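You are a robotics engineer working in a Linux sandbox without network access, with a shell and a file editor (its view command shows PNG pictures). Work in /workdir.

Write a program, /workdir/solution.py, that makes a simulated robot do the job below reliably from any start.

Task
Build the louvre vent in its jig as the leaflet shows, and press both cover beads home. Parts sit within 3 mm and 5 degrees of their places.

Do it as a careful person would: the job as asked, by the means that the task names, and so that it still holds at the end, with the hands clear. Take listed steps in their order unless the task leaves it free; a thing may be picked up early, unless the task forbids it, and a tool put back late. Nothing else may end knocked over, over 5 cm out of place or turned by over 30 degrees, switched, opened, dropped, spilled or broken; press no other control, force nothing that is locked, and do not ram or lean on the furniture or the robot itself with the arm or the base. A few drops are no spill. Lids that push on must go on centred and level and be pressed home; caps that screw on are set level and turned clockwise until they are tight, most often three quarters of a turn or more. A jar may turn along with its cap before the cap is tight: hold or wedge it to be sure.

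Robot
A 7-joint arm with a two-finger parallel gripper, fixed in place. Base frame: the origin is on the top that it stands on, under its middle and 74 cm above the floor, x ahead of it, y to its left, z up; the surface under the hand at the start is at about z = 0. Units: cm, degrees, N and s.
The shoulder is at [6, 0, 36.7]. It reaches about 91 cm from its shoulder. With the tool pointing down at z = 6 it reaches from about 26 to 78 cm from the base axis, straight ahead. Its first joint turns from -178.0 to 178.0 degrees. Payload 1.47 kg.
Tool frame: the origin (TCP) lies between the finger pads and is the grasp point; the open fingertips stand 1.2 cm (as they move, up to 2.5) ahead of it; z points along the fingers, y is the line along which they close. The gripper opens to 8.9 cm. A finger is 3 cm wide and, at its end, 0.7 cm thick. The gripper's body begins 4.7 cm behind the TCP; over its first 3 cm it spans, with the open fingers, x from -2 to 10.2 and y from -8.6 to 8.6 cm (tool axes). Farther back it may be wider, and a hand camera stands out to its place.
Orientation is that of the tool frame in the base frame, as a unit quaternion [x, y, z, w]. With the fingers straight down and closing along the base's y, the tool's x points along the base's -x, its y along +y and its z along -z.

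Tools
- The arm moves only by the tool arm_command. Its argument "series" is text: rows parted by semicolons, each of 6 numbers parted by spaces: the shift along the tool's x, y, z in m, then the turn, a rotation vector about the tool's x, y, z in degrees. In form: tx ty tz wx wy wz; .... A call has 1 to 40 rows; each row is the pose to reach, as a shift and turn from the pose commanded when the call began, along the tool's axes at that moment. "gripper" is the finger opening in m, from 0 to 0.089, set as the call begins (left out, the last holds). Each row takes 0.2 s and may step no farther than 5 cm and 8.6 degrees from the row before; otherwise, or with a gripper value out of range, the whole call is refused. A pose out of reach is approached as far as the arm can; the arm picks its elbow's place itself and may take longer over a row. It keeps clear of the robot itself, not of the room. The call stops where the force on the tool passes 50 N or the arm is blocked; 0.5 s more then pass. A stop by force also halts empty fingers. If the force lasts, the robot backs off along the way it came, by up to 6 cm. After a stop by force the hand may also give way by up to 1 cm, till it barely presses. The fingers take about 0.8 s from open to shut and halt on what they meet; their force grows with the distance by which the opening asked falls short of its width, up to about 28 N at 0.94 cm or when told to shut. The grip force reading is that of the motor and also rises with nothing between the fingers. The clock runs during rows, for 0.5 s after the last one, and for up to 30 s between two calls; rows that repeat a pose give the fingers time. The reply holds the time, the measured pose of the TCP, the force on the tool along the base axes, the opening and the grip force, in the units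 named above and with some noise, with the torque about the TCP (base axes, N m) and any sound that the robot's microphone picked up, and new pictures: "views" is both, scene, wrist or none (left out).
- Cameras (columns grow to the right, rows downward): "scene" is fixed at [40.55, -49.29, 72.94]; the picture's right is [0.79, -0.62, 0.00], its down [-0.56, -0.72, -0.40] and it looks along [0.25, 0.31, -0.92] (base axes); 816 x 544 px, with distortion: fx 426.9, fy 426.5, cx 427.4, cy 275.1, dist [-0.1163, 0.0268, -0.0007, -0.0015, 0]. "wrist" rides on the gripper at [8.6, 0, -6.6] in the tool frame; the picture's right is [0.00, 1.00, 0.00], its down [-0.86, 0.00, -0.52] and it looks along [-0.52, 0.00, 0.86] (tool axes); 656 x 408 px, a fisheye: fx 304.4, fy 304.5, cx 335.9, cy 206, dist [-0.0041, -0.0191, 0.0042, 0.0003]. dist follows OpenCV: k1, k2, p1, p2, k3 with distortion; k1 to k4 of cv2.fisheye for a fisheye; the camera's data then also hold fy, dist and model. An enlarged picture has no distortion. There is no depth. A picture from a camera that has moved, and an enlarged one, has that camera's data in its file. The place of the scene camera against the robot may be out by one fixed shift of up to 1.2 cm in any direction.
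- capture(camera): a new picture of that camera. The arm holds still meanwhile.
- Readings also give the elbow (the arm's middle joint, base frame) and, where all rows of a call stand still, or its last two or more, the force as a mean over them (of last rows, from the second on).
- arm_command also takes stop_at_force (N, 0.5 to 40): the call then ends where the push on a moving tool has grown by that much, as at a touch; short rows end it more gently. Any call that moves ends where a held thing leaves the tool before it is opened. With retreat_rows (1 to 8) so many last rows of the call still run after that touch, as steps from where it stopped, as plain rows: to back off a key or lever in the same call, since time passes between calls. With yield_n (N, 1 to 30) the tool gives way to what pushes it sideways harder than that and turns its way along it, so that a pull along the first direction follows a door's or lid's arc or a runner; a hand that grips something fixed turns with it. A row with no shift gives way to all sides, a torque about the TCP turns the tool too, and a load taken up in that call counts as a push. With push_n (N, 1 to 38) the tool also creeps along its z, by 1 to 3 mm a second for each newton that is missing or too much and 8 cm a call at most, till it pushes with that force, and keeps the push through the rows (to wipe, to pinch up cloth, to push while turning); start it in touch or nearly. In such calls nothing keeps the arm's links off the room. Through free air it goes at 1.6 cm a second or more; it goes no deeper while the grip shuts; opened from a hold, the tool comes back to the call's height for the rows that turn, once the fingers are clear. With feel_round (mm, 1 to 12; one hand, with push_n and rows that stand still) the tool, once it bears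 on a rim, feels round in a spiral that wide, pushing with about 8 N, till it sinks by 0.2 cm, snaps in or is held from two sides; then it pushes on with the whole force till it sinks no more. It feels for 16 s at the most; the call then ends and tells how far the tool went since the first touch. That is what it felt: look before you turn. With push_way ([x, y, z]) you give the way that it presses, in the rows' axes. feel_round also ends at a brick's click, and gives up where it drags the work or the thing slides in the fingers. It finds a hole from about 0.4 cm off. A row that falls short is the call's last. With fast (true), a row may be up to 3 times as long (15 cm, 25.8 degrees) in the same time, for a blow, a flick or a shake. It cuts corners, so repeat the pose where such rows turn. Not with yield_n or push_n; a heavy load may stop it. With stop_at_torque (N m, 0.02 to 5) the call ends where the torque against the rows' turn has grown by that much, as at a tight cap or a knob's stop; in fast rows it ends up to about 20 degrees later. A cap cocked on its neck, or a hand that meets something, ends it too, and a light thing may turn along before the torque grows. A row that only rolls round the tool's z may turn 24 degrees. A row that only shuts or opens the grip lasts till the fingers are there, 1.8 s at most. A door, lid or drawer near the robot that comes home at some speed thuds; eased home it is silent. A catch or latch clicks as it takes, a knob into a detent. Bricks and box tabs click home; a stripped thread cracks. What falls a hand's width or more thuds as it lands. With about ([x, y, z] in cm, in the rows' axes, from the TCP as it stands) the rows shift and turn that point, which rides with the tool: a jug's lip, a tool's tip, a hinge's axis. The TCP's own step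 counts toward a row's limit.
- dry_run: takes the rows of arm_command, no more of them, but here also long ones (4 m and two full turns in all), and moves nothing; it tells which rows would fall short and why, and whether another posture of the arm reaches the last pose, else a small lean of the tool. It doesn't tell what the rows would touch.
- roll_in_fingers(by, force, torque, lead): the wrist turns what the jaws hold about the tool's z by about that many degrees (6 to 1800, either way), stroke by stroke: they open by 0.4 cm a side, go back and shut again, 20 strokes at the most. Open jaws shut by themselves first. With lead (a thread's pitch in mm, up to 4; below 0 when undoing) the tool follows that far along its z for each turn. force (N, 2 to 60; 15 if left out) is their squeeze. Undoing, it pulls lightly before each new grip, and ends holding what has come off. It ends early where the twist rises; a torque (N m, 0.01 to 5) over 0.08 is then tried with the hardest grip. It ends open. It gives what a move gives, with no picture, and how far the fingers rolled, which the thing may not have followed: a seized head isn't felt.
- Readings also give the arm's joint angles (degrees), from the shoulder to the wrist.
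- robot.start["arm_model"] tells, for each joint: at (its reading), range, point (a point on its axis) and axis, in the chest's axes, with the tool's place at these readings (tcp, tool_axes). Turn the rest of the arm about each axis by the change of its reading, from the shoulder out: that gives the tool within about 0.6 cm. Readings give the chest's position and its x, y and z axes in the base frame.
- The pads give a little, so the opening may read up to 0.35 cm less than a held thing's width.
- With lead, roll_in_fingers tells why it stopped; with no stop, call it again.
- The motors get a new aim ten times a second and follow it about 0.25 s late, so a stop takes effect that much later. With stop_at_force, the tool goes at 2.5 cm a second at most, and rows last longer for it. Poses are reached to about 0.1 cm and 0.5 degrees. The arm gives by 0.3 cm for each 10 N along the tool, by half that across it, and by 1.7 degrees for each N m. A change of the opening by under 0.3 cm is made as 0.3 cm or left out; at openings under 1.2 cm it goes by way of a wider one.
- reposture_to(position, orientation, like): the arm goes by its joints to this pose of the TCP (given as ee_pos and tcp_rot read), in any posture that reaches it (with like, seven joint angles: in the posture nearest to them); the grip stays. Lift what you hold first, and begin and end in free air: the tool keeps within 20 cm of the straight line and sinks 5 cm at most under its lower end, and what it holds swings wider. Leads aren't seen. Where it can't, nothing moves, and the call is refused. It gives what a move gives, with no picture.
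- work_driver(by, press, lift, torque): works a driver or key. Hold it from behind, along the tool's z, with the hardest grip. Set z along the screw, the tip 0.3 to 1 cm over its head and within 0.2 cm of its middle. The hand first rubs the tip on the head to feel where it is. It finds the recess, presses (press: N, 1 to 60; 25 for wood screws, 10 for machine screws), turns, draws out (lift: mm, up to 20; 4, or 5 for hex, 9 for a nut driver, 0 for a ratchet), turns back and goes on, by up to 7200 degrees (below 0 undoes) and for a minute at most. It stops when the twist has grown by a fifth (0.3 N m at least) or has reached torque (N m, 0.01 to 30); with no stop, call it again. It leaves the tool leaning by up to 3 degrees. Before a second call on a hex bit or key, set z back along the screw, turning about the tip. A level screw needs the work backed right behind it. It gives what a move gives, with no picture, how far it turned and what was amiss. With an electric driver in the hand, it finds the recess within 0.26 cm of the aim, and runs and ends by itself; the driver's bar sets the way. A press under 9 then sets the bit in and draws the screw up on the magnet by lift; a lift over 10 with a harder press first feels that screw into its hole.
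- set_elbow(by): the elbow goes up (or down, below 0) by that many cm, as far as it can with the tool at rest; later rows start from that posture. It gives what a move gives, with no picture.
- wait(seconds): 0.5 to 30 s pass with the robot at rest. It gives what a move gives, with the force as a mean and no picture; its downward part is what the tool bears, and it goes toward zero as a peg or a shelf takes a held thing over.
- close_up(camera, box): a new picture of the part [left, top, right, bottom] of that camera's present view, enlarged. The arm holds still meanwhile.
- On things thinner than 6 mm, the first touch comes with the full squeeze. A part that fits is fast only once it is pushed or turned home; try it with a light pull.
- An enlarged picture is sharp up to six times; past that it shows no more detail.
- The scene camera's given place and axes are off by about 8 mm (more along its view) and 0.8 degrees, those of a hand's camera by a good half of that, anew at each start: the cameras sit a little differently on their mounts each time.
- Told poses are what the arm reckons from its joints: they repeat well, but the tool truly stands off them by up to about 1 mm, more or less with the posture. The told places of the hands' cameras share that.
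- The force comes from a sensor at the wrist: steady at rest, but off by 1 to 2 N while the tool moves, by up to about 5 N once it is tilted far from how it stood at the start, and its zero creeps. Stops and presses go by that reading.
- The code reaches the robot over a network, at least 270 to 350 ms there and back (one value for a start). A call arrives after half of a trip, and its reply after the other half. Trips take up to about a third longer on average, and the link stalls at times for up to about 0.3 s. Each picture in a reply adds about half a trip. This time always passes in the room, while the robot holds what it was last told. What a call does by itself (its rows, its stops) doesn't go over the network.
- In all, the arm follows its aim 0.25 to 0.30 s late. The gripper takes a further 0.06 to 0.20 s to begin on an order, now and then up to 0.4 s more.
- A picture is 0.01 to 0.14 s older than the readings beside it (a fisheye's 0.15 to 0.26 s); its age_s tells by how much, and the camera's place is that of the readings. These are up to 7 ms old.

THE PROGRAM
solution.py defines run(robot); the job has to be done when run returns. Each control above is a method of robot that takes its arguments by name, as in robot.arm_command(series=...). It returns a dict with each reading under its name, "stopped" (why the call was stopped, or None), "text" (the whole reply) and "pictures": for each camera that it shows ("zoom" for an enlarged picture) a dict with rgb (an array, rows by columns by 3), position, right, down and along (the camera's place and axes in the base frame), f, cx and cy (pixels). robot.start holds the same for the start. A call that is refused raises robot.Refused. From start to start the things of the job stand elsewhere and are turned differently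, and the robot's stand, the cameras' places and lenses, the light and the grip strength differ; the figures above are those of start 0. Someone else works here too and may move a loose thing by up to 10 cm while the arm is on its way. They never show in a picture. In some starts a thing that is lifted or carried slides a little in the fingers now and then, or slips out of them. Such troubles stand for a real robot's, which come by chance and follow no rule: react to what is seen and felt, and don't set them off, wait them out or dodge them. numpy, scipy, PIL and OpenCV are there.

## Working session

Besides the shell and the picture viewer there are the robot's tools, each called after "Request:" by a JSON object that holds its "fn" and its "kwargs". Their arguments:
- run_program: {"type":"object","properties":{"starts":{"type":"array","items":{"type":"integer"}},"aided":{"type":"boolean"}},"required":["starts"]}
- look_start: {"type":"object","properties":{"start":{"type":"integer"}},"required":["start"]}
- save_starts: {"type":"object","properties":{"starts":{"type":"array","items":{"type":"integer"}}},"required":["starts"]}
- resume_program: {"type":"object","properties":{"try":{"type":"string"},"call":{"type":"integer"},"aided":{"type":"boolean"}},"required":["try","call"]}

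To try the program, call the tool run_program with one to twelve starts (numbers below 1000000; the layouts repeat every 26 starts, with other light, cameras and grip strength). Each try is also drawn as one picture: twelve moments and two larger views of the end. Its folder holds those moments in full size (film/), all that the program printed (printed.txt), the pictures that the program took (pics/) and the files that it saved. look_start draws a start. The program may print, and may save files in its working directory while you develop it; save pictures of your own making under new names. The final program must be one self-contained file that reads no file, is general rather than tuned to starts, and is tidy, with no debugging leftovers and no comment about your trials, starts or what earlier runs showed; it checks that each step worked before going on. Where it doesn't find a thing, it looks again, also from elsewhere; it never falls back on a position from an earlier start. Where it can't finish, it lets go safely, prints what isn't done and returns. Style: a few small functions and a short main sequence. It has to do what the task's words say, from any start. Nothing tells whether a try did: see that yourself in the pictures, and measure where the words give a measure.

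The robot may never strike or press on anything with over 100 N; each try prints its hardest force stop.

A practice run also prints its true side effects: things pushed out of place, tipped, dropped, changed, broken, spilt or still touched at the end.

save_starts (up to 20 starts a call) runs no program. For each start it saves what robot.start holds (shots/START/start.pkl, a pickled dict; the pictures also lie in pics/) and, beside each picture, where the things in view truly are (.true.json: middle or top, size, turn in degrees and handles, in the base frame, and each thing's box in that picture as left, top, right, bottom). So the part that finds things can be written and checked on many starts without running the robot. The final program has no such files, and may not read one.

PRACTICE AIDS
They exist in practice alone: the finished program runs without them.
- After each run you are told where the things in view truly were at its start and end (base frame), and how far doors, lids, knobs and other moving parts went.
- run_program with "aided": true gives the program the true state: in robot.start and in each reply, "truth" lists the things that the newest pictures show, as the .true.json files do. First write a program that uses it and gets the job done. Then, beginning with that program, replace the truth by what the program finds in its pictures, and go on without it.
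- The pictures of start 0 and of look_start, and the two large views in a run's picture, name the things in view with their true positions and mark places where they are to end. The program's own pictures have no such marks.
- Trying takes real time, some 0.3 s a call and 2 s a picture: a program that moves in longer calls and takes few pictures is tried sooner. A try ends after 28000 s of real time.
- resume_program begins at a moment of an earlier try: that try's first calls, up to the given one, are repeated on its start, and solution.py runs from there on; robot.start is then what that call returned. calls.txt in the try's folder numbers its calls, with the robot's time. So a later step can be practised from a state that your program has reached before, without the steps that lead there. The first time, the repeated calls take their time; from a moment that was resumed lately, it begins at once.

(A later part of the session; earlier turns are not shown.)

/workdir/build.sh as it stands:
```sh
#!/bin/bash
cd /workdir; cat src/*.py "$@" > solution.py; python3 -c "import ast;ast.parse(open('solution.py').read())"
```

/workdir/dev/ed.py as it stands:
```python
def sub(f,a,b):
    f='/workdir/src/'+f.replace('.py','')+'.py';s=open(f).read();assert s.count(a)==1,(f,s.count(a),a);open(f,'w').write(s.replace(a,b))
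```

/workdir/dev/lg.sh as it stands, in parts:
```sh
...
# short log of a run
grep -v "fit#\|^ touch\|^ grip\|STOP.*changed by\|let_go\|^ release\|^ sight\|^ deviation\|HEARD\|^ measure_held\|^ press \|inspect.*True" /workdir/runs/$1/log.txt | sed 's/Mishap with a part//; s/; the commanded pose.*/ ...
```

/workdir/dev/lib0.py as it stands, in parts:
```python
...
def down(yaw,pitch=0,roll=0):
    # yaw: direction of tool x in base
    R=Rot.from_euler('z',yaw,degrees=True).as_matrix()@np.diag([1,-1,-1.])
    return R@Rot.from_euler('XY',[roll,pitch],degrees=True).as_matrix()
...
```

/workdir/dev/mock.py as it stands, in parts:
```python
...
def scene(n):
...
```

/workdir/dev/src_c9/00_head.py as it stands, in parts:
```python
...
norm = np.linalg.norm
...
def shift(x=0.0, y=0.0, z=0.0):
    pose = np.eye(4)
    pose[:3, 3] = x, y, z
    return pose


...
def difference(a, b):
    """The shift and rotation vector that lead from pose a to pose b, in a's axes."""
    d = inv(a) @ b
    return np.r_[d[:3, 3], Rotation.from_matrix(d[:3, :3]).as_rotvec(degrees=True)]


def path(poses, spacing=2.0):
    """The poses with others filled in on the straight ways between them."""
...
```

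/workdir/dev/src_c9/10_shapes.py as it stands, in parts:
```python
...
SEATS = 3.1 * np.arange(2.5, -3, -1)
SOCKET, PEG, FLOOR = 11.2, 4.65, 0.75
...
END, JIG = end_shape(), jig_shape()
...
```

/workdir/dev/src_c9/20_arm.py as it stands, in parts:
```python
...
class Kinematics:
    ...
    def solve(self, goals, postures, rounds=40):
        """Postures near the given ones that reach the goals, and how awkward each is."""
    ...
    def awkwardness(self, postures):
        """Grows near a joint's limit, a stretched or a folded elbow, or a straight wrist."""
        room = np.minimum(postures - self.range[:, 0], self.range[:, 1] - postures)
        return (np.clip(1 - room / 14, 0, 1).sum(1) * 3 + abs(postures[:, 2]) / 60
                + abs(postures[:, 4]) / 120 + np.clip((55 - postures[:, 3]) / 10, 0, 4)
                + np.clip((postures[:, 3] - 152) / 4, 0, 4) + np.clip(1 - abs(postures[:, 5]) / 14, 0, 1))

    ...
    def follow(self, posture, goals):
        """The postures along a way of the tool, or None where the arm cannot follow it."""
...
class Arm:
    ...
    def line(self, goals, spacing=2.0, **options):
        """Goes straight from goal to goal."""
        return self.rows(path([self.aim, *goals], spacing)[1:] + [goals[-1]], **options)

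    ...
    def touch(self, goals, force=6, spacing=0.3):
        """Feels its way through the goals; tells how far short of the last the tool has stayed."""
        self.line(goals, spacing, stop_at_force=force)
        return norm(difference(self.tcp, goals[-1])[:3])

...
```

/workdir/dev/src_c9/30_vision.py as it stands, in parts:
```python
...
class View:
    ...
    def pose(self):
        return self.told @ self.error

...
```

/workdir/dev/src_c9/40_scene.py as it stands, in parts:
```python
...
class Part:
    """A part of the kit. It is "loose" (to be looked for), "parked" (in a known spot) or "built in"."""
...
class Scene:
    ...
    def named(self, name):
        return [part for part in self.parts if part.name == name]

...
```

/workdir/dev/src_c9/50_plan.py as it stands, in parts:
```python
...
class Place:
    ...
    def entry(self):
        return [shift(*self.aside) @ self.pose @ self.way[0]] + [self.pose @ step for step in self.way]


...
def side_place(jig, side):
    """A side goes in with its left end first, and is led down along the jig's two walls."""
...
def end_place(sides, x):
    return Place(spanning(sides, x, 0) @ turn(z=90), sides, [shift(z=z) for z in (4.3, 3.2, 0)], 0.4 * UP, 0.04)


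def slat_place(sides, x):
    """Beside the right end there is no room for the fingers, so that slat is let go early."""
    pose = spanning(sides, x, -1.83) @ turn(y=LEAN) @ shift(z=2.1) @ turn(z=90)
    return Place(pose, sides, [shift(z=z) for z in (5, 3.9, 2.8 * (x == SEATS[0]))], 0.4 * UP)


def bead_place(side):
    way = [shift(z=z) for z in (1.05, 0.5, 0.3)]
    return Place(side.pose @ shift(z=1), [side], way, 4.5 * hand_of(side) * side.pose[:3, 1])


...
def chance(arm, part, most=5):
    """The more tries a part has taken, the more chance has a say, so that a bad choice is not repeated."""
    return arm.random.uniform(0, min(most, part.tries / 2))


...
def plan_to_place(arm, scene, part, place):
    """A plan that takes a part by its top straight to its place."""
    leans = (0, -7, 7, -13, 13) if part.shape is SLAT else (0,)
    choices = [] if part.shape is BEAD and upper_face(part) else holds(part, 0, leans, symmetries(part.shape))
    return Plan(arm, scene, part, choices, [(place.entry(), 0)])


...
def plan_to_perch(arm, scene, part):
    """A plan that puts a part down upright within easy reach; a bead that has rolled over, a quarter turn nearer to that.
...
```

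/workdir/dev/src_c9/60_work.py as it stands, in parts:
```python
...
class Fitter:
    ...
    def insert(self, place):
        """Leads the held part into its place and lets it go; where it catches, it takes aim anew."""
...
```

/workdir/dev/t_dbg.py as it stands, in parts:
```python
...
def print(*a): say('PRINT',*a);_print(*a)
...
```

```bash
cd /workdir && python3 - <<'EOF'
import sys; sys.path.insert(0,'dev')
from ed import sub
sub('60_work','firm[1] + 0.06','firm[1] + 0.02')
sub('60_work','''            entered = arm.line([mouth], 0.15, stop_at_force=5) and arm.touch(down, 15, 0.2) < 0.35
''','''            slack = max(0.35, norm(difference(mouth, down[-1])[:3]) / 4)
            entered = arm.line([mouth], 0.15, stop_at_force=5) and arm.touch(down, 15, 0.2) < slack
''')
EOF
sed -n '/== end/,/== slat/p' runs/025_start87/log.txt | grep -v "fit#\|STOP.*changed\|sight\|measure\|inspect\|deviation" | sed 's/ t[0-9.]* / /; s/   */ /g' | cut -c1-200 | sed -n '1,48p'; echo; grep -B12 -A3 "did not close" runs/025_start82/log.txt | sed 's/ t[0-9.]* / /; s/   */ /g' | cut -c1-150
```

```text
== end call 119 t=253.3
 touch c121 left 0.06 [-0.02 0.03 -0.04 0.15 -0.01 -0.08] F[-0.2 0.2 -1.1]
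 let_go c121 
 recognised#53 end v[24, 25] 1.98 d=[-0.07 0.04 -0.01 -0.4 -0.09 0.07]
 locate c130 end [ 12.91 -20.28 2.02] jig [ 22.8 -22.1 2. ] yaw 140.9 roll 0 pitch 0.1
 grip c131 3.20 -> 3.23
 touch c136 left 0.03 [ 0.02 0.01 -0.02 -0.22 -0.18 -0.1 ] F[ 0. 0.7 -0.4]
 grip c137 0.00 -> 1.8
 pick c138 grasp [ 2.23 -0. 0.01 0. -30. -0. ] to [11.16 -0. 4.8 ] roll 0
 touch c150 left 0.10 [-0.04 0.01 0.09 0.08 0.01 0.02] F[-0.3 -1.1 -0.4]
 grip c152 2.50 -> 2.52
 release c153 
== end call 156 t=322.8
 touch c158 left 0.02 [-0.01 -0. 0.01 0.05 0.01 -0.09] F[ 0. 0.3 -0.4]
 let_go c158 
 recognised#67 end v[30, 31] 1.97 d=[-0.04 0. -0.05 -0.19 0.06 -0.01]
 locate c165 end [20.2 2.42 2.01] jig [ 0.1 -14.8 2. ] yaw -149.9 roll 0 pitch 0.0
 grip c166 3.20 -> 3.2
 touch c174 left 0.05 [-0.05 0.02 0. 0.01 0.15 0.11] F[ 0. 0.5 -0.4]
 grip c175 0.00 -> 1.8
 SHORT 176 row 4 (row 4: joint 4 at its end (1 is at the shoulder); short by 0.9 cm and 0.0 degrees) [-25.6, -0.2, -5.3, 180.1, -82.2, -0.3, 111.1]
PRINT Mishap with a part (end): the hand was stopped (row 4 (row 4: joint 4 at its end (1 is at the shoulder); short by 0.9 cm and 0.0 degrees)).
 SHORT 178 row 1 (row 1: joint 4 at its end (1 is at the shoulder); short by 1.6 cm and 0.0 degrees) [-25.6, -0.2, -5.3, 180.1, -82.2, -0.3, 111.1]
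 touch c179 left 0.03 [-0.01 -0.02 0.02 -0.13 0.13 0.14] F[-0.7 0.2 5.6]
 grip c180 2.50 -> 2.52
 SHORT 181 row 2 (row 2: joint 4 at its end (1 is at the shoulder); short by 0.9 cm and 0.0 degrees) [-29.7, -0.5, -0.7, 180.5, -79.9, -0.1, 109.2]
 release c181 
 SHORT 182 row 1 (row 1: joint 4 at its end (1 is at the shoulder); short by 0.5 cm and 0.0 degrees) [-29.8, -0.6, -0.7, 180.5, -80.1, -0.1, 109.4]
 touch c182 left 7.34 [-0.07 -0.02 -7.34 0.07 0.01 0.14] F[-0.1 0.5 -0.5]
 let_go c182 
 recognised#75 end v[33, 34] 1.93 d=[-0.05 0.02 -0. -0.32 -0.11 -0.02]
 locate c191 end [20.14 2.47 2.03] jig [ 0. -14.8 2. ] yaw 30.2 roll 0 pitch -0.1
 grip c192 3.20 -> 3.2
 touch c198 left 0.04 [-0.01 0.04 -0.02 0.07 0.08 -0.02] F[ 0. 0.6 -0.5]
 grip c199 0.00 -> 1.8
 SHORT 200 row 4 (row 4: joint 4 at its end (1 is at the shoulder); short by 0.9 cm and 0.0 degrees) [-19.5, -0.6, -10.3, 180.6, -79.5, 0.2, 109.4]
PRINT Mishap with a part (end): the hand was stopped (row 4 (row 4: joint 4 at its end (1 is at the shoulder); short by 0.9 cm and 0.0 degrees)).
 SHORT 202 row 1 (row 1: joint 4 at its end (1 is at the shoulder); short by 1.6 cm and 0.0 degrees) [-19.6, -0.5, -10.3, 180.5, -79.5, 0.2, 109.5]
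 touch c203 left 0.09 [-0.03 0.06 0.06 0.04 0.04 -0.08] F[ 0.2 0.4 -1.2]
 grip c204 2.50 -> 2.52
 SHORT 205 row 2 (row 2: joint 4 at its end (1 is at the shoulder); short by 1.0 cm and 0.0 degrees) [-27.0, 0.2, -3.0, 179.9, -82.7, 0.0, 112.5]
 release c205 
 SHORT 206 row 1 (row 1: joint 4 at its end (1 is at the shoulder); short by 0.4 cm and 0.0 degrees) [-27.0, 0.1, -3.0, 179.9, -82.9, 0.0, 112.6]
 touch c206 left 7.46 [ 0.03 0.03 -7.46 -0.02 -0.06 -0.08] F[ 0.1 0.6 -0.8]
 let_go c206 
 recognised#83 end v[36, 37] 1.97 d=[ 0.03 -0.01 -0.06 0.36 -0.08 0.12]
 locate c215 end [20.19 2.45 2.01] jig [ 0. -14.8 2. ] yaw 30.3 roll 0 pitch -0.0
 grip c216 3.20 -> 3.2

 recognised#37 side v[19, 20] 1.92 d=[-0.05 0.05 0.08 -0.2 -0.08 -0.07]
 inspect c88 True v19
 locate c88 side [ 1.92 33.98 2.04] jig [-20.2 -9.6 2. ] yaw 102.9 roll 0 pitch 0.1
 grip c89 3.60 -> 3.55
 fit#38 side v[21] 0.98 d=[-0. 0.03 0.03 -0.02 0.18 -0.04]
 fit#39 side v[21] 0.98 d=[-0.01 0.03 0.01 -0.01 0.07 -0.04]
 fit#40 side v[21] 0.94 d=[-0.03 0. -0.03 -0. -0.02 0.01]
 fit#41 side v[21] 0.97 d=[ 0.03 -0. -0.03 0. 0.02 -0. ]
 touch c93 left 0.08 [-0.03 -0.07 -0.01 -0.15 0.14 -0.03] F[ 0. -0.1 0.3]
 grip c94 0.00 -> 0.0
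 grip c95 2.90 -> 2.89
 release c96 
PRINT Mishap with a part (side): the fingers did not close on it.
 touch c98 left 0.03 [-0. -0.01 0.03 -0.1 0.29 -0.02] F[ 0.3 -0.3 0. ]
 let_go c98 
 fit#42 side v[22, 23] 0.89 d=[-0.04 0.06 0.12 -0.28 0.54 -0.04]
```

```bash
cd /workdir && ./build.sh && sed -n '/locate c215/,/release/p' runs/025_start87/log.txt | grep "pick" ; cd dev && cat > /tmp/d6.py <<'EOF'
import sys; sys.path.insert(0,'/workdir/dev')
from mock import *
np.set_printoptions(precision=1,suppress=True,linewidth=150)
# max awkwardness along exit / entry of the plans of the normal layouts
for n in map(int,sys.argv[1:]):
    r,arm,sc=scene(n);J=Part(JIG,sc.jig);K=arm.kinematics
    def show(part,place):
        try: p=plan_to_place(arm,sc,part,place)
        except NoWay:
            try: p=plan_to_perch(arm,sc,part)
            except NoWay: print(n,part.name,'none');return
        ex=p.exit[::-1];q=K.follow(p.pick_posture,[p.exit[0]]+path(p.exit))
        q2=K.follow(p.place_posture,path([e@p.hold.grasp for e in p.entry]))
        for tag,q in(('pick',q),('place',q2)):
            if q is None: print(n,part.name,tag,'None');continue
            a=K.awkwardness(q)
            if a.max()>1.5: print(n,part.name,tag,f'pen {p.hold.penalty:.1f} awk {a[0]:.1f} max {a.max():.1f}',q[a.argmax()])
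    for s in sc.named('side'): pl=side_place(J,s);show(s,pl);s.pose=pl.pose
    sides=sorted(sc.named('side'),key=hand_of,reverse=True)
    for e,x in zip(sc.named('end'),(SOCKET,-SOCKET)): pl=end_place(sides,x);show(e,pl);e.pose=pl.pose
    for e,x in zip(sc.named('slat'),SEATS): pl=slat_place(sides,x);show(e,pl);e.pose=pl.pose
    for e,s in zip(sorted(sc.named('bead'),key=lambda b:b.pose[2,2]),sides): pl=bead_place(s);show(e,pl);e.pose=pl.pose
EOF
OMP_NUM_THREADS=1 timeout 500 python3 /tmp/d6.py $(seq 0 25) | cut -c1-110
```

```text
 pick c224 t465.9 grasp [ 3.5  -0.   -0.07  0.    0.    0.  ] to [-11.24  -0.     4.8 ] roll 0
```

```bash
cd /workdir/dev && sed -i 's/if a.max()>1.5:/if a.max()>0.9:/' /tmp/d6.py && OMP_NUM_THREADS=1 timeout 500 python3 /tmp/d6.py 9 1 10 23 21 2>&1 | cut -c1-130 | tail -30; cat mock.py | sed -n 20,50p
```

```text
9 end place pen 0.6 awk 1.1 max 1.2 [-14.9  18.9  -0.  154.6  -0.    6.4 -14.9]
9 end pick pen 1.9 awk 2.6 max 2.6 [-83.4  -5.8  -4.7 161.4  24.4  50.6  20.9]
9 slat place pen 0.0 awk 1.2 max 1.2 [-11.2   3.6  -0.8 154.8  57.1  48.5 -61.3]
9 bead place pen 0.0 awk 2.2 max 4.6 [  35.5   21.7  -56.2  157.1 -119.3  -20.6 -167.8]
9 bead place pen 0.0 awk 1.7 max 1.7 [ 12.6   0.7   0.2 158.9  -0.   20.4 -77.2]
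1 side place pen 0.4 awk 4.6 max 4.6 [  1.4 -14.   -3.5 168.4  26.1  28.5  64.7]
1 side place pen 1.1 awk 1.8 max 7.6 [ -50.3   20.4   25.1  165.  -125.3   -3.9 -170.9]
1 end pick pen 1.9 awk 2.1 max 2.1 [-88.2  -0.2  -2.6 159.6  22.1  48.3  15.4]
1 slat place pen 0.0 awk 1.2 max 1.2 [-31.8   2.5  -1.7 155.5  41.1  54.8 -67.6]
1 slat place pen 0.5 awk 1.3 max 1.3 [-24.4   2.7  -1.6 155.5  46.7  52.7 -65.3]
1 slat place pen 0.5 awk 2.0 max 2.0 [-18.9   0.8  -1.  158.1  51.5  50.5 -64. ]
1 slat place pen 0.5 awk 2.5 max 2.5 [-12.6  -0.6  -0.7 160.1  56.9  48.3 -62.8]
1 bead place pen 0.0 awk 2.8 max 7.8 [  28.9   12.   -55.3  166.3 -124.5  -12.  -170.7]
1 bead place pen 1.0 awk 2.8 max 2.8 [ 18.5  -4.    3.9 162.  -27.4  30.7 -43. ]
10 side place pen 1.1 awk 3.4 max 3.4 [-12.3  -6.3  -6.1 164.3  25.1  28.5  48.8]
10 side place pen 2.9 awk 4.9 max 4.9 [ 54.5  72.1 -95.  154.3  73.3 103.7 171. ]
10 end pick pen 2.6 awk 1.8 max 1.8 [-47.    0.8   1.9 158.4 -21.3  48.7 -14.9]
10 slat place pen 0.5 awk 1.6 max 1.6 [-22.3   1.9  -1.4 156.7  48.5  51.9 -64.8]
10 bead place pen 0.0 awk 2.8 max 7.8 [-28.6  12.   55.2 166.3 124.6 -11.9 170.7]
10 bead place pen 1.0 awk 2.8 max 2.8 [-18.4  -4.1  -3.8 162.1  27.4  30.7  43.1]
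23 end pick pen 1.9 awk 7.4 max 7.4 [-116.6   22.2  105.5  165.4  -38.    58.8 -170.3]
23 end place pen 1.9 awk 2.4 max 2.4 [ 60.9  -1.1  -4.5 158.7 -80.   25.1 131.5]
23 slat place pen 2.0 awk 1.0 max 1.0 [ 33.8   5.    2.2 152.8  96.6  31.4 -54.3]
23 slat pick pen 1.4 awk 0.8 max 1.0 [  8.1   1.5   9.9 154.8 -15.5  26.8  32.1]
23 slat place pen 1.4 awk 0.9 max 1.0 [ 41.5  28.    2.6 138.  118.5  30.6 -71.5]
23 slat place pen 1.9 awk 3.0 max 3.0 [  30.1   24.1   22.3  162.2   -6.3  -45.  -121.1]
23 slat place pen 1.9 awk 1.7 max 1.7 [  41.4   24.5   14.9  157.4   -5.4  -42.5 -116.4]
23 bead pick pen 3.7 awk 0.0 max 1.4 [71.  82.2  0.6 40.9  1.3 33.  86. ]
21 slat pick pen 2.1 awk 0.1 max 1.1 [-17.1  76.1  -1.9  44.6  -5.6  48.  121. ]
21 slat pick pen 4.0 awk 0.1 max 2.0 [-23.8  81.2   3.   36.6   9.   45.2 104.1]
            s.q=q[0]
        return s.reply()
    def close_up(s,camera,box):
        p=dict(s.start['pictures']['wrist']);T0=shift(*s.start['ee_pos']);T0[:3,:3]=Rotation.from_quat(s.start['tcp_rot']).as_matrix()
        C=s.T@inv(T0)@camera_pose(p);p.update(position=C[:3,3],right=C[:3,0],down=C[:3,1],along=C[:3,2],rgb=p['rgb'][:8,:8])
        return {'pictures':{'zoom':p}}
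def scene(n):
    r=Mock(n);arm=Arm(r);sc=Scene(r,arm);T=truth(n)
    sl=[t for t in T if 'slat' in t['name']];R=turn(z=sl[0]['yaw'])
    c=min(sl,key=lambda t:np.dot(t['centre'],R[:3,0]))['centre'];sc.jig=J=shift(c[0],c[1],0)@R@shift(-21.8,-5,0)
    lf=[t for t in T if 'leaf' in t['name']]
    L=shift(*lf[0]['centre'][:2])@turn(z=lf[0]['yaw']) if lf else J@shift(-3,23)
    sc.card=moved(L,LEAFLET.boxes,.3);sc.note_jig(J);sc.parts=[]
    hand=-1
    for name in ('side','end','bead'):
        for t in T:
            if name in t['name']:
                P=shift(*t['centre'][:2],t['foot_top_z'][1])@turn(z=t['yaw']+(90 if name=='end' else 0))
                sc.parts.append(Part({'side':SIDES[hand],'end':END,'bead':BEAD}[name],P))
                if name=='side': hand=-hand
    sc.parts+=[Part(SLAT,J@s@shift(z=4),"parked") for s in SLOTS]
    return r,arm,sc
```

```bash
cd /workdir && python3 - <<'EOF'
import sys; sys.path.insert(0,'dev')
from ed import sub
sub('50_plan','''            postures, costs = arm.kinematics.postures([part.pose @ hold.reach for hold in choices])
            costs = costs[:, 0] + [hold.penalty + chance(arm, part, 1.5) for hold in choices]
            if len(entries) == 1:
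                costs += arm.kinematics.postures([entries[0][0][-1] @ hold.grasp for hold in choices])[1][:, 0]
''','''            postures, costs = arm.kinematics.liftable([part.pose @ hold.reach for hold in choices])
            costs += [hold.penalty + chance(arm, part, 1.5) for hold in choices]
            if len(entries) == 1:
                costs += arm.kinematics.liftable([entries[0][0][-1] @ hold.grasp for hold in choices])[1]
''')
sub('50_plan','''            postures, costs = arm.kinematics.postures([entry[-1] @ grasp for entry, _ in entries])
            costs = costs[:, 0] + [penalty''','''            postures, costs = arm.kinematics.liftable([entry[-1] @ grasp for entry, _ in entries])
            costs += [penalty''')
sub('20_arm','''    def follow(self, posture, goals):
''','''    def liftable(self, goals):
        """Like `postures`, with a rise from the goal in mind; only the least awkwardness is given."""
        postures, costs = self.postures(goals)
        above = self.solve(np.repeat(shift(z=8) @ goals, 3, 0), postures.reshape(-1, 7), 15)[1]
        costs = np.maximum(costs, np.minimum(above.reshape(-1, 3), 8))
        return np.take_along_axis(postures, costs.argsort(1)[..., None], 1), costs.min(1)

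    def follow(self, posture, goals):
''')
EOF
./build.sh; cd dev;  OMP_NUM_THREADS=1 timeout 500 python3 /tmp/d6.py 9 1 10 23 21 2>&1 | cut -c1-130 | tail -30
```

```text
9 side place pen 0.4 awk 1.3 max 1.3 [  6.5  -2.3   5.9 155.8 -30.2  34.  -51.3]
9 side place pen 0.4 awk 1.6 max 2.6 [ -17.3   24.6  -11.7  158.2 -105.1  -18.7  -13.6]
9 end pick pen 0.6 awk 9.2 max 9.2 [  91.2   28.6 -112.9  167.7 -129.9  -35.1  171. ]
9 end place pen 0.6 awk 1.1 max 1.2 [-14.9  18.9  -0.  154.6  -0.    6.4 -14.9]
9 end pick pen 1.9 awk 2.6 max 2.6 [-86.5  -5.8  -1.6 161.3  24.8  50.7  20.6]
9 bead place pen 0.0 awk 2.2 max 4.6 [  35.5   21.7  -56.2  157.1 -119.3  -20.6 -167.8]
9 bead place pen 0.0 awk 1.7 max 1.7 [ 12.6   0.7   0.2 158.9  -0.   20.4 -77.2]
1 side place pen 0.4 awk 1.7 max 1.7 [   0.7   25.6  -21.2  144.9 -124.3  -26.  -162.5]
1 side place pen 1.1 awk 1.8 max 7.6 [ -50.3   20.4   25.1  165.  -125.3   -3.9 -170.9]
1 end pick pen 1.9 awk 2.1 max 2.1 [-93.1  -1.    2.3 159.6  21.9  49.   15.7]
1 bead place pen 0.0 awk 2.8 max 7.8 [  28.9   12.   -55.3  166.3 -124.5  -12.  -170.7]
1 bead place pen 1.0 awk 2.8 max 2.8 [ 24.4  -4.   -2.2 161.9 -28.1  30.9 -42.4]
10 side place pen 1.9 awk 2.6 max 2.7 [ -26.7   -4.5    2.6  161.7   24.3   30.5 -135.9]
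10 side place pen 2.9 awk 4.9 max 4.9 [ 54.5  72.1 -95.  154.3  73.3 103.7 171. ]
10 end pick pen 2.6 awk 1.8 max 1.8 [-42.7  -0.   -2.2 158.4 -21.   49.5 -15.3]
10 bead place pen 0.0 awk 2.8 max 7.8 [-28.6  12.   55.2 166.3 124.6 -11.9 170.7]
10 bead place pen 1.0 awk 2.8 max 2.8 [-24.2  -4.1   2.2 162.1  28.2  30.9  42.5]
23 end pick pen 3.2 awk 4.7 max 4.7 [ -73.4   18.3   67.8  156.8  -31.3   66.9 -171. ]
23 end place pen 3.2 awk 2.5 max 3.3 [  48.8   26.7   16.7  150.3 -110.5   50.2  171. ]
23 slat place pen 2.0 awk 1.0 max 1.0 [ 33.8   5.    2.2 152.8  96.6  31.4 -54.3]
23 slat pick pen 0.5 awk 1.3 max 1.4 [ 15.4  17.2  -0.  155.7  -0.    7.   15.4]
23 slat place pen 0.5 awk 0.9 max 1.0 [ 41.5  28.    2.6 138.  118.5  30.6 -71.5]
23 slat place pen 1.9 awk 1.7 max 1.7 [  41.4   24.5   14.9  157.4   -5.4  -42.5 -116.4]
23 bead pick pen 3.7 awk 0.0 max 1.4 [71.  82.2  0.6 40.9  1.3 33.  86. ]
21 slat pick pen 2.1 awk 0.1 max 1.1 [-17.1  76.1  -1.9  44.6  -5.6  48.  121. ]
21 slat pick pen 4.0 awk 0.1 max 2.0 [-23.8  81.2   3.   36.6   9.   45.2 104.1]
```

```bash
cd /workdir && cp dev/src_c9/20_arm.py dev/src_c9/50_plan.py src/ && diff -r dev/src_c9 src; ./build.sh; python3 -m pyflakes solution.py 2>&1 | head; awk 'length>120{print FILENAME": "FNR": "length}' src/*.py
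./build.sh dev/t_dbg.py
```

```text
diff -r dev/src_c9/60_work.py src/60_work.py
111c111
<         pose, share = slid if slid[1] > firm[1] + 0.06 else firm
---
>         pose, share = slid if slid[1] > firm[1] + 0.02 else firm
183c183,184
<             entered = arm.line([mouth], 0.15, stop_at_force=5) and arm.touch(down, 15, 0.2) < 0.35
---
>             slack = max(0.35, norm(difference(mouth, down[-1])[:3]) / 4)
>             entered = arm.line([mouth], 0.15, stop_at_force=5) and arm.touch(down, 15, 0.2) < slack
python3.13: No module named pyflakes
src/50_plan.py: 85: 122
src/50_plan.py: 117: 122
src/50_plan.py: 224: 122
src/50_plan.py: 245: 122
src/60_work.py: 225: 122
```

Request:
{"fn": "run_program", "kwargs": {"starts": [105,106,112,114,115,119,121,122,126,109]}}

```text
start 105: the program ran to its end; ended at 939 s after 479 calls; force stops 0; side effects: none; picture: runs/026_start105/film.png
truly, at the start (base frame, cm): louvre slat middle [35.0, -19.3, 2.5], turned -90.0 degrees; louvre slat middle [35.0, -22.8, 2.5], turned -90.0 degrees; louvre slat middle [35.0, -26.3, 2.5], turned -90.0 degrees; louvre slat middle [35.0, -29.8, 2.5], turned -90.0 degrees; louvre slat middle [35.0, -33.3, 2.5], turned -90.0 degrees; louvre slat middle [35.0, -36.8, 2.5], turned -90.0 degrees; louvre side middle [25.5, 23.1, 2.0], turned 1.0 degrees; louvre end middle [23.6, -31.8, 2.0], turned -179.0 degrees; louvre side middle [29.4, 29.7, 2.0], turned 6.0 degrees; louvre end middle [10.9, -20.5, 2.0], turned 145.0 degrees; cover bead middle [35.0, 36.3, 1.2], turned 0.0 degrees; cover bead middle [32.9, 49.1, 1.0], turned 39.0 degrees; leaflet middle [53.7, 5.5, 13.3], turned -90.0 degrees
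truly, at the end (base frame, cm): louvre slat middle [30.1, -5.3, 3.0], turned 90.0 degrees; louvre slat middle [30.0, -2.2, 3.0], turned -90.0 degrees; louvre slat middle [30.0, 0.9, 3.0], turned -90.0 degrees; louvre slat middle [30.0, 4.0, 3.0], turned -90.0 degrees; louvre slat middle [30.1, 7.1, 3.0], turned -90.0 degrees; louvre slat middle [30.0, 10.2, 3.0], turned -90.0 degrees; louvre side middle [22.9, 2.5, 2.8], turned -90.0 degrees; louvre end middle [30.0, 13.7, 2.8], turned -90.0 degrees; louvre side middle [37.1, 2.5, 2.8], turned -90.0 degrees; louvre end middle [30.0, -8.7, 2.8], turned -90.0 degrees; cover bead middle [37.1, 2.5, 4.9], turned 90.0 degrees; cover bead middle [22.9, 2.5, 4.9], turned -90.0 degrees; leaflet middle [53.7, 5.5, 13.3], turned -90.0 degrees
The vent is built and both beads have snapped home.

start 106: the program ran to its end; ended at 1023 s after 517 calls; force stops 0; side effects: none; picture: runs/026_start106/film.png
truly, at the start (base frame, cm): louvre slat middle [41.9, 14.7, 2.5], turned -45.0 degrees; louvre slat middle [44.4, 12.2, 2.5], turned -45.0 degrees; louvre slat middle [46.8, 9.7, 2.5], turned -45.0 degrees; louvre slat middle [49.3, 7.3, 2.5], turned -45.0 degrees; louvre slat middle [51.8, 4.8, 2.5], turned -45.0 degrees; louvre slat middle [54.3, 2.3, 2.5], turned -45.0 degrees; louvre side middle [4.7, 36.0, 2.0], turned 43.0 degrees; louvre end middle [29.4, -18.7, 2.0], turned 7.0 degrees; louvre side middle [-9.0, 66.3, 2.0], turned -137.0 degrees; louvre end middle [66.5, 3.6, 2.0], turned -22.0 degrees; cover bead middle [2.6, 54.0, 1.2], turned 45.0 degrees; cover bead middle [-1.2, 57.8, 1.2], turned 45.0 degrees; leaflet middle [36.1, 44.3, 13.3], turned -45.0 degrees
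truly, at the end (base frame, cm): louvre slat middle [28.4, 21.0, 3.0], turned -45.0 degrees; louvre slat middle [26.2, 23.2, 3.0], turned -45.0 degrees; louvre slat middle [24.0, 25.4, 3.0], turned -45.0 degrees; louvre slat middle [21.9, 27.6, 3.0], turned -45.0 degrees; louvre slat middle [19.7, 29.8, 3.0], turned -45.0 degrees; louvre slat middle [17.5, 32.0, 3.0], turned -45.0 degrees; louvre side middle [17.9, 21.5, 2.8], turned -45.0 degrees; louvre end middle [15.1, 34.5, 2.8], turned 135.0 degrees; louvre side middle [28.0, 31.5, 2.8], turned -45.0 degrees; louvre end middle [30.9, 18.6, 2.8], turned -45.0 degrees; cover bead middle [17.9, 21.5, 4.9], turned -45.0 degrees; cover bead middle [28.0, 31.5, 4.9], turned 135.0 degrees; leaflet middle [36.1, 44.3, 13.3], turned -45.0 degrees
Mishap with a part (bead): the fingers did not close on it.
The vent is built and both beads have snapped home.

start 112: the program ran to its end; ended at 996 s after 520 calls; force stops 0; side effects: none; picture: runs/026_start112/film.png
truly, at the start (base frame, cm): louvre slat middle [35.0, -34.3, 2.5], turned -90.0 degrees; louvre slat middle [35.0, -37.8, 2.5], turned -90.0 degrees; louvre slat middle [35.0, -41.3, 2.5], turned -90.0 degrees; louvre slat middle [35.0, -44.8, 2.5], turned -90.0 degrees; louvre slat middle [35.0, -48.3, 2.5], turned -90.0 degrees; louvre slat middle [35.0, -51.8, 2.5], turned -90.0 degrees; louvre side middle [25.6, 6.9, 2.0], turned -12.0 degrees; louvre end middle [19.7, -33.7, 2.0], turned 27.0 degrees; louvre side middle [21.3, 14.2, 2.0], turned 3.0 degrees; louvre end middle [32.2, -60.3, 2.0], turned -79.0 degrees; cover bead middle [35.0, 21.3, 1.2], turned 0.0 degrees; cover bead middle [31.0, 30.4, 1.1], turned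 -173.0 degrees; leaflet middle [52.9, -9.1, 13.3], turned -88.0 degrees
truly, at the end (base frame, cm): louvre slat middle [30.1, -20.3, 3.0], turned -90.0 degrees; louvre slat middle [30.1, -17.2, 3.0], turned -90.0 degrees; louvre slat middle [30.0, -14.1, 3.0], turned -90.0 degrees; louvre slat middle [30.0, -11.0, 3.0], turned -90.0 degrees; louvre slat middle [30.1, -7.9, 3.0], turned -90.0 degrees; louvre slat middle [30.1, -4.8, 3.0], turned -90.0 degrees; louvre side middle [22.9, -12.5, 2.8], turned -90.0 degrees; louvre end middle [30.0, -1.3, 2.8], turned 90.0 degrees; louvre side middle [37.1, -12.5, 2.8], turned -90.0 degrees; louvre end middle [30.0, -23.7, 2.8], turned 90.0 degrees; cover bead middle [37.1, -12.5, 4.9], turned -90.0 degrees; cover bead middle [22.9, -12.5, 4.9], turned 90.0 degrees; leaflet middle [52.9, -9.1, 13.3], turned -88.0 degrees
The vent is built and both beads have snapped home.

start 114: the program ran to its end; ended at 1198 s after 606 calls; force stops 0; side effects: none; picture: runs/026_start114/film.png
truly, at the start (base frame, cm): louvre slat middle [35.0, -24.3, 2.5], turned -90.0 degrees; louvre slat middle [35.0, -27.8, 2.5], turned -90.0 degrees; louvre slat middle [35.0, -31.3, 2.5], turned -90.0 degrees; louvre slat middle [35.0, -34.8, 2.5], turned -90.0 degrees; louvre slat middle [35.0, -38.3, 2.5], turned -90.0 degrees; louvre slat middle [35.0, -41.8, 2.5], turned -90.0 degrees; louvre side middle [25.7, 17.9, 2.0], turned -4.0 degrees; louvre end middle [15.6, -39.5, 2.0], turned -69.0 degrees; louvre side middle [19.7, 23.5, 2.0], turned -2.0 degrees; louvre end middle [19.7, -18.9, 2.0], turned 78.0 degrees; cover bead middle [29.8, 30.5, 1.1], turned 10.0 degrees; cover bead middle [48.0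, 47.3, 0.9], turned 147.0 degrees; leaflet middle [51.7, 1.9, 13.3], turned -91.0 degrees
truly, at the end (base frame, cm): louvre slat middle [30.0, -10.3, 3.0], turned 90.0 degrees; louvre slat middle [30.0, -7.2, 3.0], turned 90.0 degrees; louvre slat middle [30.1, -4.1, 3.0], turned -90.0 degrees; louvre slat middle [30.0, -1.0, 3.0], turned -90.0 degrees; louvre slat middle [30.0, 2.1, 3.0], turned 90.0 degrees; louvre slat middle [30.0, 5.2, 3.0], turned 90.0 degrees; louvre side middle [22.9, -2.5, 2.8], turned -90.0 degrees; louvre end middle [30.0, -13.7, 2.8], turned 90.0 degrees; louvre side middle [37.1, -2.5, 2.8], turned -90.0 degrees; louvre end middle [30.0, 8.7, 2.8], turned 90.0 degrees; cover bead middle [22.9, -2.5, 4.9], turned 90.0 degrees; cover bead middle [37.1, -2.5, 4.9], turned -90.0 degrees; leaflet middle [51.7, 1.9, 13.3], turned -91.0 degrees
Mishap with a part (side): the hand was stopped (stopped in row 8: the held thing left the tool; the commanded pose is now the measured one).
Mishap with a part (end): the picture does not show it clearly in the fingers.
The vent is built and both beads have snapped home.

start 115: the program ran to its end; ended at 1114 s after 553 calls; force stops 0; side effects: none; picture: runs/026_start115/film.png
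truly, at the start (base frame, cm): louvre slat middle [40.0, -34.3, 2.5], turned -90.0 degrees; louvre slat middle [40.0, -37.8, 2.5], turned -90.0 degrees; louvre slat middle [40.0, -41.3, 2.5], turned -90.0 degrees; louvre slat middle [40.0, -44.8, 2.5], turned -90.0 degrees; louvre slat middle [40.0, -48.3, 2.5], turned -90.0 degrees; louvre slat middle [40.0, -51.8, 2.5], turned -90.0 degrees; louvre side middle [31.8, 9.4, 2.0], turned -1.0 degrees; louvre end middle [17.3, -26.5, 2.0], turned -57.0 degrees; louvre side middle [31.0, 13.4, 2.0], turned 0.0 degrees; louvre end middle [16.4, -50.5, 2.0], turned -173.0 degrees; cover bead middle [41.0, 26.1, 1.2], turned 174.0 degrees; cover bead middle [34.1, 17.7, 1.1], turned -5.0 degrees
truly, at the end (base frame, cm): louvre slat middle [35.1, -20.3, 3.0], turned 90.0 degrees; louvre slat middle [35.0, -17.2, 3.0], turned 90.0 degrees; louvre slat middle [35.0, -14.1, 3.0], turned 90.0 degrees; louvre slat middle [35.1, -11.0, 3.0], turned 90.0 degrees; louvre slat middle [35.1, -7.9, 3.0], turned 90.0 degrees; louvre slat middle [35.0, -4.8, 3.0], turned -90.0 degrees; louvre side middle [27.9, -12.5, 2.8], turned -90.0 degrees; louvre end middle [35.0, -1.3, 2.8], turned 90.0 degrees; louvre side middle [42.1, -12.5, 2.8], turned -90.0 degrees; louvre end middle [35.0, -23.7, 2.8], turned -90.0 degrees; cover bead middle [42.1, -12.5, 4.9], turned 90.0 degrees; cover bead middle [27.9, -12.5, 4.9], turned -90.0 degrees; leaflet middle [57.3, -6.5, 13.3], turned -88.0 degrees
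Mishap with a part (side): the fingers did not close on it.
The vent is built and both beads have snapped home.

start 119: the program ran to its end; ended at 988 s after 494 calls; force stops 0; side effects: none; picture: runs/026_start119/film.png
truly, at the start (base frame, cm): louvre slat middle [35.0, -24.3, 2.5], turned -90.0 degrees; louvre slat middle [35.0, -27.8, 2.5], turned -90.0 degrees; louvre slat middle [35.0, -31.3, 2.5], turned -90.0 degrees; louvre slat middle [35.0, -34.8, 2.5], turned -90.0 degrees; louvre slat middle [35.0, -38.3, 2.5], turned -90.0 degrees; louvre slat middle [35.0, -41.8, 2.5], turned -90.0 degrees; louvre side middle [21.1, 14.4, 2.0], turned 21.0 degrees; louvre end middle [18.8, -23.2, 2.0], turned -133.0 degrees; louvre side middle [27.3, 27.3, 2.0], turned 0.0 degrees; louvre end middle [32.6, -53.6, 2.0], turned 70.0 degrees; cover bead middle [35.0, 31.3, 1.2], turned 0.0 degrees; cover bead middle [28.8, 43.8, 0.9], turned 10.0 degrees
truly, at the end (base frame, cm): louvre slat middle [30.1, -10.3, 3.0], turned 90.0 degrees; louvre slat middle [30.1, -7.2, 3.0], turned -90.0 degrees; louvre slat middle [30.1, -4.1, 3.0], turned 90.0 degrees; louvre slat middle [30.0, -1.0, 3.0], turned 90.0 degrees; louvre slat middle [30.1, 2.1, 3.0], turned 90.0 degrees; louvre slat middle [30.0, 5.2, 3.0], turned -90.0 degrees; louvre side middle [22.9, -2.5, 2.8], turned -90.0 degrees; louvre end middle [30.0, 8.7, 2.8], turned -90.0 degrees; louvre side middle [37.1, -2.5, 2.8], turned -90.0 degrees; louvre end middle [30.0, -13.7, 2.8], turned 90.0 degrees; cover bead middle [22.9, -2.5, 4.9], turned 90.0 degrees; cover bead middle [37.1, -2.5, 4.9], turned -90.0 degrees; leaflet middle [52.9, 3.1, 13.3], turned -90.0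 degrees
Mishap with a part (slat): the hand was stopped (stopped in row 8: the held thing left the tool; the commanded pose is now the measured one).
The vent is built and both beads have snapped home.

start 121: the program ran to its end; ended at 1137 s after 610 calls; force stops 0; side effects: none; picture: runs/026_start121/film.png
truly, at the start (base frame, cm): louvre slat middle [40.0, -39.3, 2.5], turned -90.0 degrees; louvre slat middle [40.0, -42.8, 2.5], turned -90.0 degrees; louvre slat middle [40.0, -46.3, 2.5], turned -90.0 degrees; louvre slat middle [40.0, -49.8, 2.5], turned -90.0 degrees; louvre slat middle [40.0, -53.3, 2.5], turned -90.0 degrees; louvre slat middle [40.0, -56.8, 2.5], turned -90.0 degrees; louvre side middle [31.7, 2.8, 2.0], turned -7.0 degrees; louvre end middle [19.8, -40.2, 2.0], turned 143.0 degrees; louvre side middle [26.3, 10.6, 2.0], turned -8.0 degrees; louvre end middle [24.6, -61.8, 2.0], turned 78.0 degrees; cover bead middle [40.0, 16.3, 1.2], turned 0.0 degrees; cover bead middle [37.0, 27.6, 0.8], turned -149.0 degrees; leaflet middle [57.7, -7.8, 13.3], turned -91.0 degrees
truly, at the end (base frame, cm): louvre slat middle [35.1, -25.3, 3.0], turned 90.0 degrees; louvre slat middle [35.1, -22.2, 3.0], turned 90.0 degrees; louvre slat middle [35.0, -19.1, 3.0], turned 90.0 degrees; louvre slat middle [35.0, -16.0, 3.0], turned -90.0 degrees; louvre slat middle [35.0, -12.9, 3.0], turned -90.0 degrees; louvre slat middle [35.0, -9.8, 3.0], turned -90.0 degrees; louvre side middle [27.9, -17.5, 2.8], turned -90.0 degrees; louvre end middle [35.0, -6.3, 2.8], turned -90.0 degrees; louvre side middle [42.1, -17.5, 2.8], turned -90.0 degrees; louvre end middle [35.0, -28.7, 2.8], turned 90.0 degrees; cover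 bead middle [42.1, -17.5, 4.9], turned 90.0 degrees; cover bead middle [27.9, -17.5, 4.9], turned 90.0 degrees; leaflet middle [57.7, -7.8, 13.3], turned -91.0 degrees
Mishap with a part (side): the hand was stopped (stopped in row 7: the held thing left the tool; the commanded pose is now the measured one).
Mishap with a part (end): it does not go in.
The vent is built and both beads have snapped home.

start 122: the program ran to its end; ended at 1105 s after 550 calls; force stops 0; side effects: none; picture: runs/026_start122/film.png
truly, at the start (base frame, cm): louvre slat middle [35.0, -19.3, 2.5], turned -90.0 degrees; louvre slat middle [35.0, -22.8, 2.5], turned -90.0 degrees; louvre slat middle [35.0, -26.3, 2.5], turned -90.0 degrees; louvre slat middle [35.0, -29.8, 2.5], turned -90.0 degrees; louvre slat middle [35.0, -33.3, 2.5], turned -90.0 degrees; louvre slat middle [35.0, -36.8, 2.5], turned -90.0 degrees; louvre side middle [22.3, 22.2, 2.0], turned 15.0 degrees; louvre end middle [8.1, -22.0, 2.0], turned -65.0 degrees; louvre side middle [34.3, 30.6, 2.0], turned -174.0 degrees; louvre end middle [34.6, -44.5, 2.0], turned 135.0 degrees; cover bead middle [35.0, 36.3, 1.2], turned 0.0 degrees; cover bead middle [32.6, 40.9, 1.2], turned -4.0 degrees
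truly, at the end (base frame, cm): louvre slat middle [30.0, -5.2, 3.0], turned 90.0 degrees; louvre slat middle [30.0, -2.1, 3.0], turned -90.0 degrees; louvre slat middle [30.1, 1.0, 3.0], turned -90.0 degrees; louvre slat middle [30.1, 4.1, 3.0], turned -90.0 degrees; louvre slat middle [30.1, 7.2, 3.0], turned -90.0 degrees; louvre slat middle [30.1, 10.3, 3.0], turned -90.0 degrees; louvre side middle [22.9, 2.5, 2.8], turned -90.0 degrees; louvre end middle [30.0, 13.7, 2.8], turned 90.0 degrees; louvre side middle [37.1, 2.5, 2.8], turned -90.0 degrees; louvre end middle [30.0, -8.7, 2.8], turned -90.0 degrees; cover bead middle [37.1, 2.5, 4.9], turned 90.0 degrees; cover bead middle [22.9, 2.5, 4.9], turned -90.0 degrees; leaflet middle [53.7, 5.5, 13.3], turned -90.0 degrees
Mishap with a part (side): the fingers did not close on it.
Mishap with a part (side): the hand was stopped (stopped in row 7: the held thing left the tool; the commanded pose is now the measured one).
Mishap with a part (side): the hand was stopped (stopped in row 9: the held thing left the tool; the commanded pose is now the measured one).
The vent is built and both beads have snapped home.

start 126: the program ran to its end; ended at 863 s after 449 calls; force stops 0; side effects: none; picture: runs/026_start126/film.png
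truly, at the start (base frame, cm): louvre slat middle [70.2, -13.6, 2.5], turned -45.0 degrees; louvre slat middle [72.7, -16.1, 2.5], turned -45.0 degrees; louvre slat middle [75.1, -18.5, 2.5], turned -45.0 degrees; louvre slat middle [77.6, -21.0, 2.5], turned -45.0 degrees; louvre slat middle [80.1, -23.5, 2.5], turned -45.0 degrees; louvre slat middle [82.6, -26.0, 2.5], turned -45.0 degrees; louvre side middle [33.8, 6.4, 2.0], turned 37.0 degrees; louvre end middle [63.9, -26.9, 2.0], turned 95.0 degrees; louvre side middle [32.2, 15.5, 2.0], turned -139.0 degrees; louvre end middle [47.1, -32.1, 2.0], turned 68.0 degrees; cover bead middle [30.9, 25.7, 1.2], turned 45.0 degrees; cover bead middle [28.9, 44.2, 0.9], turned 79.0 degrees
truly, at the end (base frame, cm): louvre slat middle [56.8, -7.2, 3.0], turned 135.0 degrees; louvre slat middle [54.6, -5.0, 3.0], turned -45.0 degrees; louvre slat middle [52.4, -2.9, 3.0], turned -45.0 degrees; louvre slat middle [50.2, -0.7, 3.0], turned -45.0 degrees; louvre slat middle [48.0, 1.5, 3.0], turned -45.0 degrees; louvre slat middle [45.8, 3.7, 3.0], turned 135.0 degrees; louvre side middle [46.3, -6.8, 2.8], turned -45.0 degrees; louvre end middle [43.4, 6.2, 2.8], turned 135.0 degrees; louvre side middle [56.3, 3.3, 2.8], turned -45.0 degrees; louvre end middle [59.2, -9.7, 2.8], turned 135.0 degrees; cover bead middle [46.3, -6.8, 4.9], turned -45.0 degrees; cover bead middle [56.3, 3.3, 4.9], turned -45.0 degrees; leaflet middle [65.9, 17.1, 13.3], turned -45.0 degrees
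The vent is built and both beads have snapped home.

start 109: the program ran to its end; ended at 955 s after 520 calls; force stops 0; side effects: none; picture: runs/026_start109/film.png
truly, at the start (base frame, cm): louvre slat middle [40.0, -29.3, 2.5], turned -90.0 degrees; louvre slat middle [40.0, -32.8, 2.5], turned -90.0 degrees; louvre slat middle [40.0, -36.3, 2.5], turned -90.0 degrees; louvre slat middle [40.0, -39.8, 2.5], turned -90.0 degrees; louvre slat middle [40.0, -43.3, 2.5], turned -90.0 degrees; louvre slat middle [40.0, -46.8, 2.5], turned -90.0 degrees; louvre side middle [31.8, 11.7, 2.0], turned -2.0 degrees; louvre end middle [26.1, -38.3, 2.0], turned -175.0 degrees; louvre side middle [38.6, 20.7, 2.0], turned -176.0 degrees; louvre end middle [18.4, -29.7, 2.0], turned 16.0 degrees; cover bead middle [40.0, 26.3, 1.2], turned 0.0 degrees; cover bead middle [41.1, 39.6, 1.0], turned -145.0 degrees
truly, at the end (base frame, cm): louvre slat middle [35.0, -15.3, 3.0], turned 90.0 degrees; louvre slat middle [35.0, -12.2, 3.0], turned 90.0 degrees; louvre slat middle [35.0, -9.1, 3.0], turned 90.0 degrees; louvre slat middle [35.1, -6.0, 3.0], turned -90.0 degrees; louvre slat middle [35.0, -2.9, 3.0], turned 90.0 degrees; louvre slat middle [35.0, 0.2, 3.0], turned 90.0 degrees; louvre side middle [27.9, -7.5, 2.8], turned -90.0 degrees; louvre end middle [35.0, -18.8, 2.8], turned -90.0 degrees; louvre side middle [42.1, -7.5, 2.8], turned -90.0 degrees; louvre end middle [35.0, 3.7, 2.8], turned 90.0 degrees; cover bead middle [42.1, -7.5, 4.9], turned -90.0 degrees; cover bead middle [27.9, -7.5, 4.9], turned 90.0 degrees; leaflet middle [58.7, -4.5, 13.3], turned -90.0 degrees
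The vent is built and both beads have snapped home.
```

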